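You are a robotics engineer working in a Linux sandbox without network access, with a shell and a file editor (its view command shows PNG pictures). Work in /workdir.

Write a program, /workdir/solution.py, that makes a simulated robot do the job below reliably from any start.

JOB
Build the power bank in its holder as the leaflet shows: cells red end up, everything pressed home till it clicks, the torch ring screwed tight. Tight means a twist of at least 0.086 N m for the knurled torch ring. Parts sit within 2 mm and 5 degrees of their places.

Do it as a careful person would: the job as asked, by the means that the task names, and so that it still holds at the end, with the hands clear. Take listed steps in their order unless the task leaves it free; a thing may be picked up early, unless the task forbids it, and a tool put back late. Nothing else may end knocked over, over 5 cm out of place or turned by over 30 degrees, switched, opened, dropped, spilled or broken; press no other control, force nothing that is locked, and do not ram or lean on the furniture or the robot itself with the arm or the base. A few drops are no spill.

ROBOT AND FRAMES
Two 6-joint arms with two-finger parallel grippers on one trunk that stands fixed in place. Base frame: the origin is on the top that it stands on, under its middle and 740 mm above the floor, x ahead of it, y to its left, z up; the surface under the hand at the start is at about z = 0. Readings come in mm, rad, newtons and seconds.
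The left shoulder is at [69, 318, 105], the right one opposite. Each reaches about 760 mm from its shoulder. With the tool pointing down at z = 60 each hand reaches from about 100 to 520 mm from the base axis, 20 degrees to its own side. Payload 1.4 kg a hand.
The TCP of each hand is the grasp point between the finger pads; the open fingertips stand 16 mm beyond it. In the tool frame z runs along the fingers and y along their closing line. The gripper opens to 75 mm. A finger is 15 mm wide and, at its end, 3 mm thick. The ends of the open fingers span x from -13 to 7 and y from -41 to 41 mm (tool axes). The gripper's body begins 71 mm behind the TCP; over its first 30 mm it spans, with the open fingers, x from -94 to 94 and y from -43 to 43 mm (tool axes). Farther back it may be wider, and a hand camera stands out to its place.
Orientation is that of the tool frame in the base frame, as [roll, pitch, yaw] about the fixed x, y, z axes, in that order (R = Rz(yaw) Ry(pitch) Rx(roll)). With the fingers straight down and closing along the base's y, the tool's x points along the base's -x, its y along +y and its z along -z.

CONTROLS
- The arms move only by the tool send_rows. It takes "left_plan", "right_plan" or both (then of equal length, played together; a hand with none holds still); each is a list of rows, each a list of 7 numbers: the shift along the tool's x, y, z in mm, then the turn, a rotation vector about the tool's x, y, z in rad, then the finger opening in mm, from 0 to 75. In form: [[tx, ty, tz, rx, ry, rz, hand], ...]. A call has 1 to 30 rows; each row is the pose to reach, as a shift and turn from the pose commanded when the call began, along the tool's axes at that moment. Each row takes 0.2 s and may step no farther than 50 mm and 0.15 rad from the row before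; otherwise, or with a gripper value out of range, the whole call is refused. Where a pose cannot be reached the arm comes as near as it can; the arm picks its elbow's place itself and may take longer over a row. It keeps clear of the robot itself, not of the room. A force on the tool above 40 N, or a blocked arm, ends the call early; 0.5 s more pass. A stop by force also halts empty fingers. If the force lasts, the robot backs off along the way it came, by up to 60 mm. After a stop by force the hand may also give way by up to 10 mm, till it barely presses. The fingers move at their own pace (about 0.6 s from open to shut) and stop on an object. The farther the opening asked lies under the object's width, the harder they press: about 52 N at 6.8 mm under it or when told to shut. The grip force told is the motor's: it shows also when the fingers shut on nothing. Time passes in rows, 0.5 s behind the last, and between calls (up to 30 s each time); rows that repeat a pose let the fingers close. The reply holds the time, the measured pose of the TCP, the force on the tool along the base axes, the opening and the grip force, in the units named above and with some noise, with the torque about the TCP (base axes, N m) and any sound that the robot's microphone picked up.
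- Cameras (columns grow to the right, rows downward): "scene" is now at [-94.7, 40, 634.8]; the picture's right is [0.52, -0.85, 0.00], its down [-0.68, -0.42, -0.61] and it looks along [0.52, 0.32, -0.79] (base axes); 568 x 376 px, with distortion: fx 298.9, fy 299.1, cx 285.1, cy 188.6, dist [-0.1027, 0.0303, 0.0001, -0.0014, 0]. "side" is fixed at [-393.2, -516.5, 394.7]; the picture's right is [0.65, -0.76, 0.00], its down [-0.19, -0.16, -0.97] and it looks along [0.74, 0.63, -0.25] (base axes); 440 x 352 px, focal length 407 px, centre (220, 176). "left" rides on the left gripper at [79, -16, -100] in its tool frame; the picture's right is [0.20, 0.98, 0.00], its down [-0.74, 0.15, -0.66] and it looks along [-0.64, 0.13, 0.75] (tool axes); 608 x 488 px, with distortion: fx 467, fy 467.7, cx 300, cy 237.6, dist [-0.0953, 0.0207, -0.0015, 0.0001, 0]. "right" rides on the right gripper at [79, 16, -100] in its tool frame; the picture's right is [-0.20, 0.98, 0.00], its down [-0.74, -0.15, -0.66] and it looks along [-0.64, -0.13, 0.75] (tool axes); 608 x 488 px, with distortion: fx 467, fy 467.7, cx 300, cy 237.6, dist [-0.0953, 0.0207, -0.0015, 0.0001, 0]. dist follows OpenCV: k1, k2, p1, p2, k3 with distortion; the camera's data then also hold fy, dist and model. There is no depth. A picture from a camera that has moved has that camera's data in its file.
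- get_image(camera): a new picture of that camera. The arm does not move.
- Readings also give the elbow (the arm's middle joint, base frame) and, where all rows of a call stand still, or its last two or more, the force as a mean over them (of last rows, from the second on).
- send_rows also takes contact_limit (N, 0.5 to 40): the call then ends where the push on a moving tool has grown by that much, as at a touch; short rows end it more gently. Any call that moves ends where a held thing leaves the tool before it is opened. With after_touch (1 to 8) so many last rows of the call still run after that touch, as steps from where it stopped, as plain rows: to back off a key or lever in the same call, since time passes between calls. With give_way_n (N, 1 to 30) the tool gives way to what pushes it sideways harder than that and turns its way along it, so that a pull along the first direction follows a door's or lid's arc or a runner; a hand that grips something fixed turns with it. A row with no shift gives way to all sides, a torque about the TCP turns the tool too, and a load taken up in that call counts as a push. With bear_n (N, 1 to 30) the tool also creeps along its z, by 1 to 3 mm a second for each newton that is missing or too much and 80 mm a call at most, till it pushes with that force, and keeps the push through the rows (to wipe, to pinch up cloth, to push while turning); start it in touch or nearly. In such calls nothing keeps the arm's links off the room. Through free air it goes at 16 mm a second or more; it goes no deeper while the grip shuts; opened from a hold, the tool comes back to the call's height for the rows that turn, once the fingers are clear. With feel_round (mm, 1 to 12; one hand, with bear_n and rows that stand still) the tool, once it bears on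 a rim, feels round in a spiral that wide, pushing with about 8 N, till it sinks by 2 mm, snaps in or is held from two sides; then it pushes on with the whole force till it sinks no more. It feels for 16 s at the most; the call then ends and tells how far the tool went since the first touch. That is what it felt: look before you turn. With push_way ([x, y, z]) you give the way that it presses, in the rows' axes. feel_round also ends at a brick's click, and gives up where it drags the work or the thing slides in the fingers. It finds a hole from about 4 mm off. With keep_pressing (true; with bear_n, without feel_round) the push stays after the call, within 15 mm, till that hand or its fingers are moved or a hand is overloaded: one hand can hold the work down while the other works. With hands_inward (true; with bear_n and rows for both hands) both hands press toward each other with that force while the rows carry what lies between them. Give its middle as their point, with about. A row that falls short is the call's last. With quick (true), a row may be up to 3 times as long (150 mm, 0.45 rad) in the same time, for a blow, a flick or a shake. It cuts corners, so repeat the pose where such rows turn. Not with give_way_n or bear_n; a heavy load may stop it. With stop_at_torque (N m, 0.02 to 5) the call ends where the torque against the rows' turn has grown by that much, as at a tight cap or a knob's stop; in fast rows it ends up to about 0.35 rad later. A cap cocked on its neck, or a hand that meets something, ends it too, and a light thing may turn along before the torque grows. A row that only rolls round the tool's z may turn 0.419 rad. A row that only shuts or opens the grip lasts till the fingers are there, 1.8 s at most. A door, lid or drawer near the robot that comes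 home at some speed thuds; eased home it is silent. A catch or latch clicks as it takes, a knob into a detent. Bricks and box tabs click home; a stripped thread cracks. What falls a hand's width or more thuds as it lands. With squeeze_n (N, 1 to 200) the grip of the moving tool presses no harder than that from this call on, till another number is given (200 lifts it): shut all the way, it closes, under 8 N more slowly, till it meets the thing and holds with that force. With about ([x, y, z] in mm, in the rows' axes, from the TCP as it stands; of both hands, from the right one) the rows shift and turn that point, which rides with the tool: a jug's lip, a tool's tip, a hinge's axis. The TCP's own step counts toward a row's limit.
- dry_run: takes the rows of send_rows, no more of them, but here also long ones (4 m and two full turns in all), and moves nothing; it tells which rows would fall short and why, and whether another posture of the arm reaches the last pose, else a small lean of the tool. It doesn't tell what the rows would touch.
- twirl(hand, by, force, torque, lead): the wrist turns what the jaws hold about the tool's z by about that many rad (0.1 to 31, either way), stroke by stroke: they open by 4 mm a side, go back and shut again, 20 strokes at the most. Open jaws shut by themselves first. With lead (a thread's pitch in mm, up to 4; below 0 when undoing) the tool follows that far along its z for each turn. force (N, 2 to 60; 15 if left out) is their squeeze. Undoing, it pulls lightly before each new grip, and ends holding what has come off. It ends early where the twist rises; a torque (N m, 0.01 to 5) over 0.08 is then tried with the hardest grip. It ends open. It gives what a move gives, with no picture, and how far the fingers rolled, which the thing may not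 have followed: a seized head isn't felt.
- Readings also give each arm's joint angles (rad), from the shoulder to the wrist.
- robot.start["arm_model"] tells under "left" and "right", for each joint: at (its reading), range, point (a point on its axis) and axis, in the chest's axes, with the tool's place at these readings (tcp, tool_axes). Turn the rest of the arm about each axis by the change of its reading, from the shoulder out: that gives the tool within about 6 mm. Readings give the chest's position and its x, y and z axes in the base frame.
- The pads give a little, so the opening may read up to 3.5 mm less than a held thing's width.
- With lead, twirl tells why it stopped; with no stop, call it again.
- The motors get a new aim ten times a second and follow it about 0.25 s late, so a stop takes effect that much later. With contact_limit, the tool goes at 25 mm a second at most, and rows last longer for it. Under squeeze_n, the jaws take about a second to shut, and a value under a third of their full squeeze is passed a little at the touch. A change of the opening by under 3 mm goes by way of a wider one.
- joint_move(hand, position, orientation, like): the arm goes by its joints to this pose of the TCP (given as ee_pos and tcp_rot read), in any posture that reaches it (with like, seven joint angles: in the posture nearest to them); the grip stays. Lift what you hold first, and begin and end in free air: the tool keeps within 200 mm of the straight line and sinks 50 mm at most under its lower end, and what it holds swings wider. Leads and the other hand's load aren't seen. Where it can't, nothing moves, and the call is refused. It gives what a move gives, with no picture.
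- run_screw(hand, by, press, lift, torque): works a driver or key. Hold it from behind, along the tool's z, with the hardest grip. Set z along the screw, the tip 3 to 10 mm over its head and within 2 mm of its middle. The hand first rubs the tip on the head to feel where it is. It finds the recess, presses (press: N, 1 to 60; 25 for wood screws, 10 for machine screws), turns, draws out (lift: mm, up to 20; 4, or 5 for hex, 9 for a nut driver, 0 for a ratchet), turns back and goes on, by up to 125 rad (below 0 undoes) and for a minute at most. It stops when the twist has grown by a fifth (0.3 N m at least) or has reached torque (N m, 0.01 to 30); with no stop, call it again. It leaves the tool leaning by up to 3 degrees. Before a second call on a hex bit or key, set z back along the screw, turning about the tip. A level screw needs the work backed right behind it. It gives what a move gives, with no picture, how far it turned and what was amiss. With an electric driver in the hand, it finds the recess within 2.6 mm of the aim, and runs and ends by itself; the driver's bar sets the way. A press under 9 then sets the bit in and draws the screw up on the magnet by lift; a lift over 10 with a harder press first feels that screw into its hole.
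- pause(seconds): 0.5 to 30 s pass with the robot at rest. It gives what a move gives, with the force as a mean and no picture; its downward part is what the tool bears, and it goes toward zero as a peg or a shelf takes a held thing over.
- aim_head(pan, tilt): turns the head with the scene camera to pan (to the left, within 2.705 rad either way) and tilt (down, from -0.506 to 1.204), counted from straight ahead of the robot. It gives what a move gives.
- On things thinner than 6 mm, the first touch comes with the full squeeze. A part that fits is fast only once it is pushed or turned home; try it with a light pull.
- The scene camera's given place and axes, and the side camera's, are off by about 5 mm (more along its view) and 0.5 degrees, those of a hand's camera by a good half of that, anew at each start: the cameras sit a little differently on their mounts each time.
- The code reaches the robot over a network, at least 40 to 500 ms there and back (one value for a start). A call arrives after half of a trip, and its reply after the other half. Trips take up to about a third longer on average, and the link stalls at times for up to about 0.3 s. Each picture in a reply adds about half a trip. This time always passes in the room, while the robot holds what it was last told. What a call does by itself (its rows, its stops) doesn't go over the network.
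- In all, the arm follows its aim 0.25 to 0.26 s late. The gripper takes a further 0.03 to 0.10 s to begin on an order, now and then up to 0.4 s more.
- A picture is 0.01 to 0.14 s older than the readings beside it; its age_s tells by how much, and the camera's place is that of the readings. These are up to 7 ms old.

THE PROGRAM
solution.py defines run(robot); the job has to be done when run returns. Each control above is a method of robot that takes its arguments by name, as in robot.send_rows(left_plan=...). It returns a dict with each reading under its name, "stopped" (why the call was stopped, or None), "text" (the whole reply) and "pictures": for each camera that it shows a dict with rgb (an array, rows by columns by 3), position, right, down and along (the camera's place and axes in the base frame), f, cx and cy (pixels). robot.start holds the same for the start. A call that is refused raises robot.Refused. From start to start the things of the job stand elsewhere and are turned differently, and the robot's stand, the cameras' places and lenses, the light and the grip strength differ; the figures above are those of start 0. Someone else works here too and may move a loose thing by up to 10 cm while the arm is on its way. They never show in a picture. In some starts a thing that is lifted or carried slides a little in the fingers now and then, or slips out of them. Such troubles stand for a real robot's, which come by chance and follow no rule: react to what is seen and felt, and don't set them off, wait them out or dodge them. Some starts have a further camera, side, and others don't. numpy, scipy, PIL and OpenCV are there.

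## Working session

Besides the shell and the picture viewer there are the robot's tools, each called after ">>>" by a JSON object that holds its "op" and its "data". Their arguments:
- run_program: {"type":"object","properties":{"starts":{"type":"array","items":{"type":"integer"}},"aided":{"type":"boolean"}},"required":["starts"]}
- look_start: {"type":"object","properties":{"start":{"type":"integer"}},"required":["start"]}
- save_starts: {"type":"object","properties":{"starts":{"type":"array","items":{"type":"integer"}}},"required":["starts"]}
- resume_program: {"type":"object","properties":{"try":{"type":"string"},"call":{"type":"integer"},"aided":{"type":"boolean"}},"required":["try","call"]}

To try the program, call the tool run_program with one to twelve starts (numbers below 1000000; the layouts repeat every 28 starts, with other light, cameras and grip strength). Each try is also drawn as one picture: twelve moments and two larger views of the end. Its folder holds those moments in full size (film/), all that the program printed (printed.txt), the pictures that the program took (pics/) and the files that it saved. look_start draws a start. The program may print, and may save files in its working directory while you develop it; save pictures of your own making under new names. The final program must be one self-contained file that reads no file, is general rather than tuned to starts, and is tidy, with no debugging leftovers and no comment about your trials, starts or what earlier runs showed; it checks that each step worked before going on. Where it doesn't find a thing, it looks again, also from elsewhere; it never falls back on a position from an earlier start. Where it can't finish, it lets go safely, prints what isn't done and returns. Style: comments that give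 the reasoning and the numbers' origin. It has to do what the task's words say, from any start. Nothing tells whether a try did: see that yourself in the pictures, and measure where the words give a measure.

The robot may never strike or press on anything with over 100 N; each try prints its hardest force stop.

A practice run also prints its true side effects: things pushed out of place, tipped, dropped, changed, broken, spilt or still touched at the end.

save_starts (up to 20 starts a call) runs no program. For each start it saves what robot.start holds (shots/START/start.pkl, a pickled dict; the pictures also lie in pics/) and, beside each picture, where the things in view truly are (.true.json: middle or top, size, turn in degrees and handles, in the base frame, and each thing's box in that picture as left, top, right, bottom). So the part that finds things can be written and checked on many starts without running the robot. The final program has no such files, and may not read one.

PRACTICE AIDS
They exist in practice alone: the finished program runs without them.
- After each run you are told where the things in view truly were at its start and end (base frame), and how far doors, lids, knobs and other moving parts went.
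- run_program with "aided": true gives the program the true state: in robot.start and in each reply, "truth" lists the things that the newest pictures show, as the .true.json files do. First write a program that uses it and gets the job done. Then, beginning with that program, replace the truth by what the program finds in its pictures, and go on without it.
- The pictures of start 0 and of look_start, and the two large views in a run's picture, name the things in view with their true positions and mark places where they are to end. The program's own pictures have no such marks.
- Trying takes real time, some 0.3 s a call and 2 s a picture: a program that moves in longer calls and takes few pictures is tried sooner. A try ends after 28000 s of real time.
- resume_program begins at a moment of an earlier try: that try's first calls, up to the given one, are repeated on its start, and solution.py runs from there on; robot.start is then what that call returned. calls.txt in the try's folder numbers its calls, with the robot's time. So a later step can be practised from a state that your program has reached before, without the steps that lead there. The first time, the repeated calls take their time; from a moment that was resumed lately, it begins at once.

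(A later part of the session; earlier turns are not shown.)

View /workdir/v/a.png

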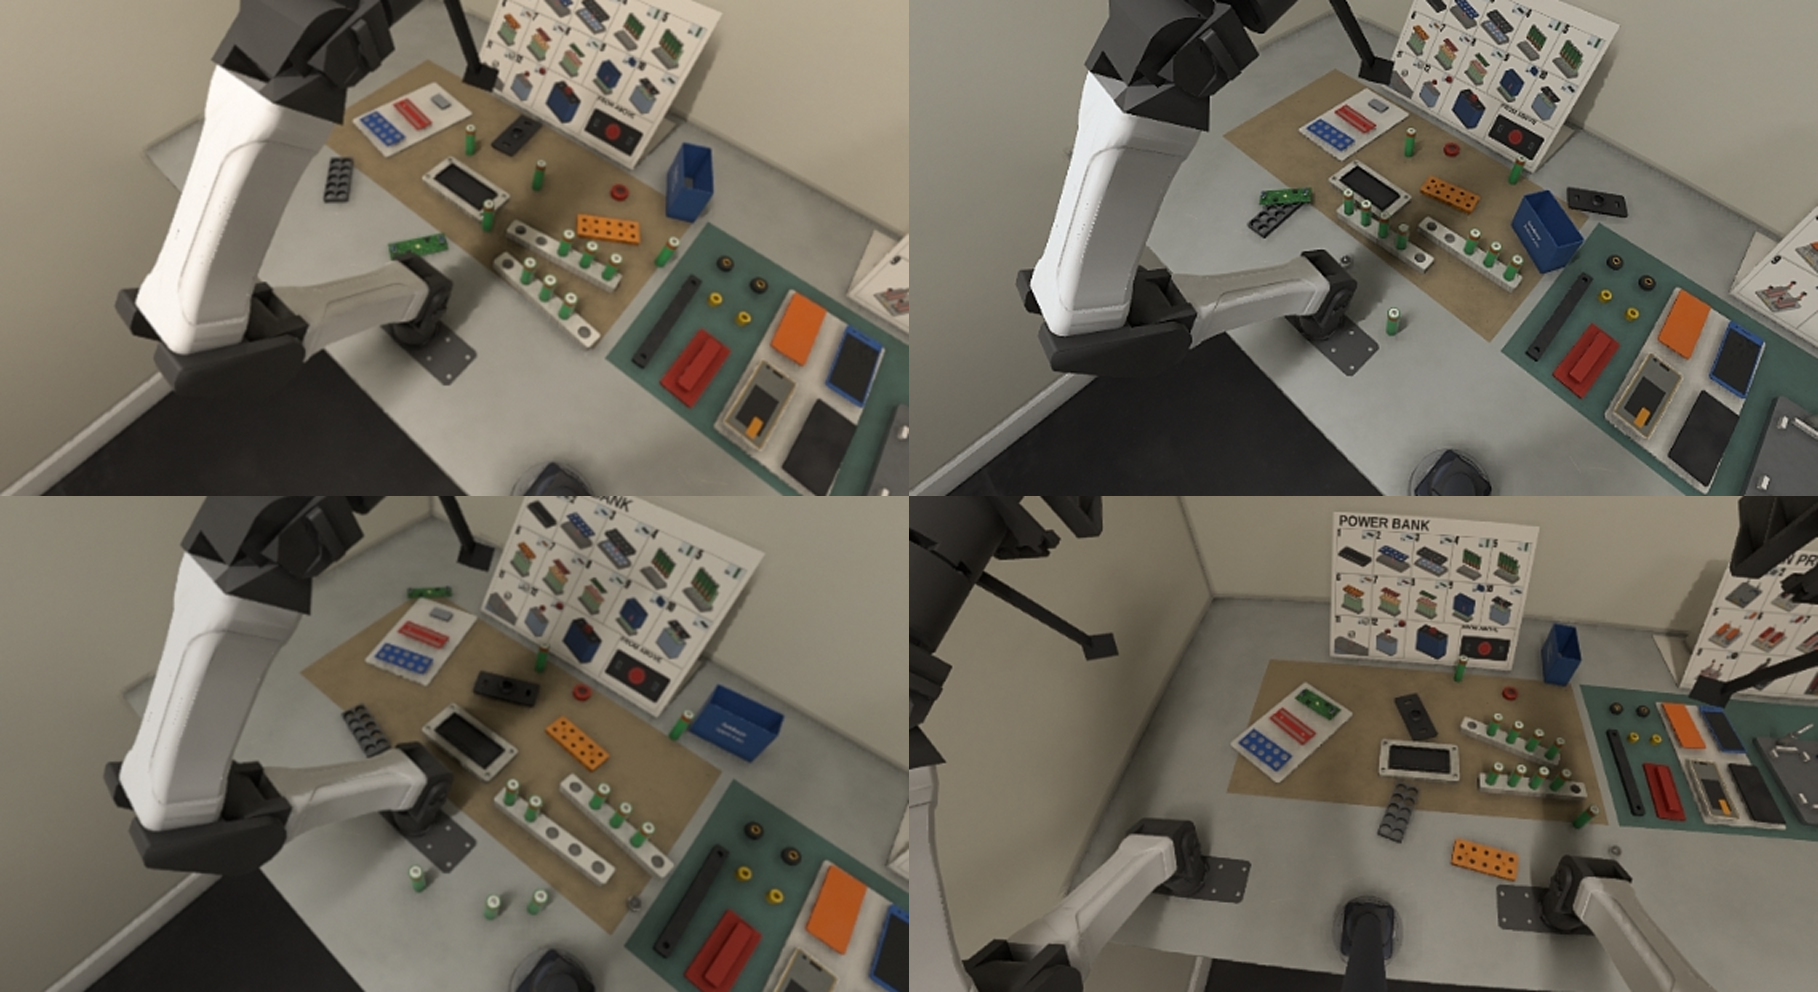

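```bash
cd /workdir && ls -la . src dev runs && cat src/10_kin.py src/20_cam.py
```

```text
.:
total 184
drwxr-xr-x  9 agent agent  4096 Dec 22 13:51 .
drwxr-xr-x 22 root  root   4096 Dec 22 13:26 ..
-rw-r--r--  1 agent agent 73825 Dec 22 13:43 cal1.pkl
-rw-r--r--  1 agent agent   576 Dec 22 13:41 data.py
drwxr-xr-x  2 agent agent  4096 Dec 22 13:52 dev
-rw-r--r--  1 agent agent   985 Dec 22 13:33 dump.py
-rw-r--r--  1 agent agent 25461 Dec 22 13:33 dump.txt
-rw-r--r--  1 agent agent  1453 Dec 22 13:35 kt.py
-rw-r--r--  1 agent agent  1126 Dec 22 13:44 mont.py
drwxr-xr-x  2 agent agent  4096 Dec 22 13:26 pics
drwxr-xr-x 21 agent agent  4096 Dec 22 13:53 runs
-rw-r--r--  1 agent agent  3379 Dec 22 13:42 shapes_dev.py
drwxr-xr-x 30 agent agent  4096 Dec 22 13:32 shots
-rw-r--r--  1 agent agent  4890 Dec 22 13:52 solution.py
drwxr-xr-x  2 agent agent  4096 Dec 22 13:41 src
drwxr-xr-x  3 agent agent  4096 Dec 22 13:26 start0
-rw-r--r--  1 agent agent   700 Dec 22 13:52 t1.py
-rw-r--r--  1 agent agent  2871 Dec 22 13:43 t2.py
-rw-r--r--  1 agent agent  3570 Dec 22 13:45 t3.py
drwxr-xr-x  2 agent agent  4096 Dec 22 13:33 v

dev:
total 20
drwxr-xr-x 2 agent agent 4096 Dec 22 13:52 .
drwxr-xr-x 9 agent agent 4096 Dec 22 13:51 ..
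-rw-r--r-- 1 agent agent 3326 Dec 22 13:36 collect.py
-rw-r--r-- 1 agent agent 1665 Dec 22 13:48 fric.py
-rw-r--r-- 1 agent agent  766 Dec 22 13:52 survey.py

runs:
total 84
drwxr-xr-x 21 agent agent 4096 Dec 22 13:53 .
drwxr-xr-x  9 agent agent 4096 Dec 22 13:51 ..
drwxr-xr-x  4 agent agent 4096 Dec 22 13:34 003_start0
drwxr-xr-x  4 agent agent 4096 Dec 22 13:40 004_start0
drwxr-xr-x  4 agent agent 4096 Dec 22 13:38 004_start1
drwxr-xr-x  4 agent agent 4096 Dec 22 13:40 004_start2
drwxr-xr-x  4 agent agent 4096 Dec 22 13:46 005_start0
drwxr-xr-x  4 agent agent 4096 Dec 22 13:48 005_start2
drwxr-xr-x  4 agent agent 4096 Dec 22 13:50 006_start2
drwxr-xr-x  4 agent agent 4096 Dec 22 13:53 007_start0
drwxr-xr-x  4 agent agent 4096 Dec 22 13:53 007_start1
drwxr-xr-x  4 agent agent 4096 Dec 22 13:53 007_start11
drwxr-xr-x  4 agent agent 4096 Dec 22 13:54 007_start13
drwxr-xr-x  4 agent agent 4096 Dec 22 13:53 007_start14
drwxr-xr-x  4 agent agent 4096 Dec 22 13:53 007_start16
drwxr-xr-x  4 agent agent 4096 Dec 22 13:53 007_start18
drwxr-xr-x  4 agent agent 4096 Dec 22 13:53 007_start20
drwxr-xr-x  4 agent agent 4096 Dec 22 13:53 007_start23
drwxr-xr-x  4 agent agent 4096 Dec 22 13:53 007_start24
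drwxr-xr-x  4 agent agent 4096 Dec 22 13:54 007_start26
drwxr-xr-x  4 agent agent 4096 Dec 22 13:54 007_start5

src:
total 28
drwxr-xr-x 2 agent agent 4096 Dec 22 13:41 .
drwxr-xr-x 9 agent agent 4096 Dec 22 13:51 ..
-rw-r--r-- 1 agent agent 4124 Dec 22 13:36 10_kin.py
-rw-r--r-- 1 agent agent 9045 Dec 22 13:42 20_cam.py
import numpy as np
import cv2
from scipy.spatial.transform import Rotation

# ----------------------------------------------------------------------------
# Poses. A pose is a 4 x 4 matrix, in mm.
# ----------------------------------------------------------------------------
DEG = np.pi / 180


def shift(x=0.0, y=0.0, z=0.0):
    T = np.eye(4)
    T[:3, 3] = x, y, z
    return T


def turn(axis, angle):
    """A turn about x, y or z (axis 0, 1, 2)."""
    i, j = (axis + 1) % 3, (axis + 2) % 3
    T = np.eye(4)
    T[i, i] = T[j, j] = np.cos(angle)
    T[j, i] = np.sin(angle)
    T[i, j] = -T[j, i]
    return T


def from_vec(v):
    """The pose of a shift (first three numbers) and a rotation vector (last three)."""
    T = np.eye(4)
    T[:3, :3] = cv2.Rodrigues(np.array(v[3:6], float))[0]
    T[:3, 3] = v[:3]
    return T


def to_vec(T):
    return np.r_[T[:3, 3], Rotation.from_matrix(T[:3, :3]).as_rotvec()]


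def inv(T):
    U = np.eye(4)
    U[:3, :3] = T[:3, :3].T
    U[:3, 3] = -T[:3, :3].T @ T[:3, 3]
    return U


def apply(T, points):
    return np.asarray(points, float) @ T[:3, :3].T + T[:3, 3]


def flat(x, y, z=0.0, yaw=0.0):
    """The pose of a thing that lies level."""
    return shift(x, y, z) @ turn(2, yaw)


def yaw_of(T):
    return np.arctan2(T[1, 0], T[0, 0])


def tilt_of(T):
    return np.arccos(np.clip(abs(T[2, 2]), 0, 1))


def wrap(angle, period=2 * np.pi):
    return (angle + period / 2) % period - period / 2


DOWN = np.diag([-1.0, 1.0, -1.0, 1.0])  # the tool, fingers down and closing along y

# ----------------------------------------------------------------------------
# The arm. Link lengths and joint ranges are those of robot.start["arm_model"].
# Joint angles here count from the posture with the upper arm upright, the
# forearm level and the fingers down, with the same signs for both arms.
# ----------------------------------------------------------------------------
ARM_BASE = {"left": np.array([60.0, 300.0, 105.0]), "right": np.array([60.0, -300.0, 105.0])}
JOINT_AXIS = (2, 1, 1, 1, 0, 2)
LINKS = (shift(20, 0, 0), shift(0, 0, 264), shift(245, 0, 60), shift(0, 0, -74), np.eye(4),
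         shift(-44, 0, -166.3) @ DOWN)
JOINT_LOW = np.array([-2.58, -1.535, -1.535, -3.106, -1.535, -2.059])
JOINT_HIGH = np.array([2.58, 2.059, 1.483, -0.035, 1.535, 2.059])


def joint_frames(hand, q):
    """The frame behind each of the six joints, and last the tool's."""
    T = shift(*ARM_BASE[hand])
    frames = []
    for axis, angle, link in zip(JOINT_AXIS, q, LINKS):
        T = T @ turn(axis, angle)
        frames.append(T)
        T = T @ link
    return frames + [T]


def tool_at(hand, q):
    return joint_frames(hand, q)[-1]


def joints_for(hand, T):
    """The elbow-up joint angles for a tool pose, or None beyond the arm's length."""
    W = T @ inv(LINKS[5])
    p = W[:3, 3] - ARM_BASE[hand]
    q1 = np.arctan2(p[1], p[0])
    R = (turn(2, -q1) @ W)[:3, :3]
    pitch = np.arctan2(R[0, 2], R[2, 2])
    q5 = -np.arcsin(np.clip(R[1, 2], -1, 1))
    q6 = np.arctan2(R[1, 0], R[1, 1])
    r = np.hypot(p[0], p[1]) - 20 + 74 * np.sin(pitch)
    z = p[2] + 74 * np.cos(pitch)
    upper, fore = 264.0, np.hypot(245, 60)
    c = (r * r + z * z - upper ** 2 - fore ** 2) / (2 * upper * fore)
    if abs(c) > 0.985:
        return None
    elbow = np.arccos(c)
    q2 = np.arctan2(r, z) - np.arctan2(fore * np.sin(elbow), upper + fore * c)
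    q3 = elbow - np.arctan2(245, 60)
    return np.array([q1, q2, q3, pitch - q2 - q3, q5, q6])


def joint_room(hand, T):
    """How far (rad) the nearest joint is from its end at this tool pose; below 0 out of reach."""
    q = joints_for(hand, T)
    return -1.0 if q is None else min((q - JOINT_LOW).min(), (JOINT_HIGH - q).min())


def read_pose(reply, hand):
    T = shift(*reply[hand + "_ee_pos"])
    T[:3, :3] = Rotation.from_euler("xyz", reply[hand + "_tcp_rot"]).as_matrix()
    return T


def read_joints(reply, hand):
    a = reply[hand + "_joint angles"]
    s = 1 if hand == "left" else -1
    return np.array([-s * a[0], a[1], a[3] - np.pi / 2, a[4] - np.pi / 2, s * (a[5] - np.pi / 2), s * a[6]])


# ----------------------------------------------------------------------------
# Pictures, and fitting a thing's edges to them.
# ----------------------------------------------------------------------------
EDGE_NOISE = 0.6  # px; three times an edge point's scatter, as neighbouring points err alike


class Picture:
    """A picture with its lens. pose is the camera's pose in the base frame, as well as it is known."""

    def __init__(self, data):
        self.rgb = np.ascontiguousarray(data["rgb"])
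        self.height, self.width = self.rgb.shape[:2]
        self.focal = np.array([data["f"], data.get("fy", data["f"])], float)
        self.centre = np.array([data["cx"], data["cy"]], float)
        self.dist = np.array(data.get("dist", np.zeros(5)), float)
        self.pose = shift(*data["position"])
        axes = np.column_stack([data["right"], data["down"], data["along"]])
        self.pose[:3, :3] = Rotation.from_matrix(axes).as_matrix()
        self.smooth = cv2.GaussianBlur(self.rgb.astype(np.float32), (0, 0), 0.7)
        self.clear = np.ones((self.height, self.width), bool)  # False where the robot hides the room

    def project(self, P):
        """Pixels of points given in the camera's frame."""
        z = np.maximum(P[..., 2], 1.0)
        x, y = np.clip(P[..., 0] / z, -3, 3), np.clip(P[..., 1] / z, -3, 3)
        k1, k2, p1, p2, k3 = self.dist
        r2 = x * x + y * y
        g = 1 + r2 * (k1 + r2 * (k2 + r2 * k3))
        u = x * g + 2 * p1 * x * y + p2 * (r2 + 2 * x * x)
        v = y * g + p1 * (r2 + 2 * y * y) + 2 * p2 * x * y
        return np.stack([u, v], -1) * self.focal + self.centre

    def pixels(self, points):
        """Pixels of points given in the base frame."""
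        return self.project(apply(inv(self.pose), points))

    def rays(self, uv):
        K = np.array([[self.focal[0], 0, self.centre[0]], [0, self.focal[1], self.centre[1]], [0, 0, 1]])
        xy = cv2.undistortPoints(np.array(uv, float).reshape(-1, 1, 2), K, self.dist)[:, 0]
        return np.c_[xy, np.ones(len(xy))]

    def on_plane(self, uv, z):
        """Where the pixels' rays meet the level plane at height z."""
        d = self.rays(uv) @ self.pose[:3, :3].T
        return self.pose[:3, 3] + d * ((z - self.pose[2, 3]) / np.minimum(d[:, 2:], -1e-3))

    def sees(self, uv, margin=2):
        u, v = np.rint(uv[..., 0]).astype(int), np.rint(uv[..., 1]).astype(int)
        inside = (u >= margin) & (u < self.width - margin) & (v >= margin) & (v < self.height - margin)
        return inside & self.clear[np.clip(v, 0, self.height - 1), np.clip(u, 0, self.width - 1)]


def sample(image, uv):
    """The image's values at a two-dimensional array of pixels."""
    uv = uv.astype(np.float32)
    return cv2.remap(image, uv[..., 0], uv[..., 1], cv2.INTER_LINEAR, borderMode=cv2.BORDER_REPLICATE)


# An edge is an array with a row for each point on it: the point (3), the edge's way (3), a way that leads
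# from its inner side to its outer (3), and weights (3) that sum the logarithms of red, green and blue
# to a value that falls by 1 or more from the inner side to the outer. Zero weights take any contrast.
def line(a, b, out, colour, count):
    a, b = np.array(a, float), np.array(b, float)
    points = a + (np.arange(count)[:, None] + 0.5) / count * (b - a)
    return np.c_[points, np.tile(np.r_[(b - a) / np.linalg.norm(b - a), out, colour], (count, 1))]


def circle(x, y, z, radius, colour, count, middle=0.0, span=2 * np.pi):
    a = middle + span * ((np.arange(count) + 0.5) / count - 0.5)
    c, s, o = np.cos(a), np.sin(a), np.zeros(count)
    return np.c_[x + radius * c, y + radius * s, z + o, -s, c, o, c, s, o, np.tile(colour, (count, 1))]


def sides(length, width, corner):
    """A rectangle's four sides without the rounded corners: ends, outward way and a count of points."""
    for out, half, across, count in (((1, 0), length / 2, width / 2, 12), ((-1, 0), length / 2, width / 2, 12),
                                     ((0, 1), width / 2, length / 2, 24), ((0, -1), width / 2, length / 2, 24)):
        out = np.array(out, float)
        along = np.array([-out[1], out[0]]) * (across - corner)
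        yield out * half - along, out * half + along, out, count


def box_outline(eye, length, width, low, high, corner, colour):
    """The outline of a box as the eye sees it: the foot of the near sides and the top of the far ones."""
    edges = []
    for a, b, out, count in sides(length, width, corner):
        z = low if (eye[:2] - a) @ out > 0 else high
        if z is not None:
            edges.append(line((*a, z), (*b, z), (*out, 0), colour, count))
    return edges


def hidden(eye, points, low, high):
    """Which points the box from corner low to corner high hides from the eye."""
    d = points - eye
    d = np.where(abs(d) < 1e-9, 1e-9, d)
    a, b = (np.array(low) - eye) / d, (np.array(high) - eye) / d
    enter, leave = np.minimum(a, b).max(-1), np.maximum(a, b).min(-1)
    return (enter < leave) & (enter < 1) & (leave > 0)


def find_edges(picture, edges, T, reach):
    """Looks across each edge point, reach pixels either way. T takes the points to the camera's frame.

    Gives the points that were found, the picture's normal at each, the place along it where the
    edge lies, and the number of points in sight."""
    P = apply(T, edges[:, :3])
    uv = picture.project(P)
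    way = picture.project(P + 0.2 * edges[:, 3:6] @ T[:3, :3].T) - uv
    out = picture.project(P + 0.2 * edges[:, 6:9] @ T[:3, :3].T) - uv
    normal = np.c_[-way[:, 1], way[:, 0]] / (np.linalg.norm(way, axis=1, keepdims=True) + 1e-9)
    normal *= np.where((normal * out).sum(1) < 0, -1, 1)[:, None]
    seen = picture.sees(uv, 4) & (P[:, 2] > 30)
    edges, uv, normal = edges[seen], uv[seen], normal[seen]
    if not len(edges):
        return edges[:, :3], normal, np.zeros(0), 0
    steps = np.arange(-np.ceil(reach) - 2, np.ceil(reach) + 2.1, 0.5)
    across = uv[:, None] + steps[:, None] * normal[:, None]
    rgb = sample(picture.smooth, across)
    # The place of an edge comes from the plain values, as the lens blurs those evenly; its kind from the logarithms.
    slope = np.linalg.norm(rgb[:, 2:] - rgb[:, :-2], axis=2)
    before, here, after = slope[:, 2:-4], slope[:, 3:-3], slope[:, 4:-2]
    log = np.log(rgb + 12)
    fall = log[:, :-8] - log[:, 8:]
    score = np.where(edges[:, 9:].any(1)[:, None], (fall * edges[:, None, 9:]).sum(2), 3 * np.linalg.norm(fall, axis=2))
    at = steps[4:-4] + 0.25 * (after - before) / np.maximum(2 * here - before - after, 1e-3)
    good = (here >= before) & (here > after) & (here > 2) & (score > 0.3) & picture.sees(across[:, 4:-4])
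    merit = np.where(good, np.minimum(score, 1.2) * here ** 0.25 * (1 - 0.5 * (steps[4:-4] / (reach + 1)) ** 2), 0)
    best = merit.argmax(1)
    found = good.any(1)
    place = (uv * normal).sum(1) + at[np.arange(len(at)), best]
    return edges[found, :3], normal[found], place[found], len(edges)


class Fit:
    """A thing's pose in the camera's frame, as its edges in one picture give it.

    shape(eye) lists the edges; prior is the inverse covariance of the guess, in the thing's axes.
    info is the same for what the picture alone tells, share the part of the edge points in sight that fit."""

    def __init__(self, picture, shape, guess, prior, reaches=(8, 5, 3, 2), start=None):
        T = guess if start is None else start
        self.share, self.count, self.info, self.pull = 0.0, 0, np.zeros((6, 6)), np.zeros(6)
        for reach in reaches:
            points, normal, place, in_sight = find_edges(picture, shape(inv(T)[:3, 3]), T, reach)
            if len(points) < 6:
                self.share, self.count = 0.0, 0
                break
            for width in (reach, 0.7 * reach, 0.5 * reach, 0.5 * reach):
                P = apply(T, points)
                uv = picture.project(P)
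                miss = place - (uv * normal).sum(1)
                # What a millimetre along each of the thing's axes does to the point, across its edge.
                slope = np.stack([((picture.project(P + 0.01 * T[:3, k]) - uv) * normal).sum(1) * 100
                                  for k in range(3)], 1)
                J = np.c_[slope, np.cross(points, slope)]
                weight = np.clip(1 - (miss / (width + 0.3)) ** 2, 0, 1) ** 2 / EDGE_NOISE ** 2
                self.info, self.pull = (J.T * weight) @ J, J.T @ (weight * miss)
                step = np.linalg.solve(self.info + prior, self.pull + prior @ to_vec(inv(T) @ guess))
                self.pull = self.pull - self.info @ step
                T = T @ from_vec(step)
            fits = abs(miss) < 0.9
            self.count, self.share = int(fits.sum()), fits.sum() / in_sight
            self.points, self.normal, self.place = points[fits], normal[fits], place[fits]
        self.pose = T


def spread(*sigmas):
    """The inverse covariance for these standard deviations: three in mm, three in degrees."""
    return np.diag(1 / (np.array(sigmas) * [1, 1, 1, DEG, DEG, DEG]) ** 2)
```

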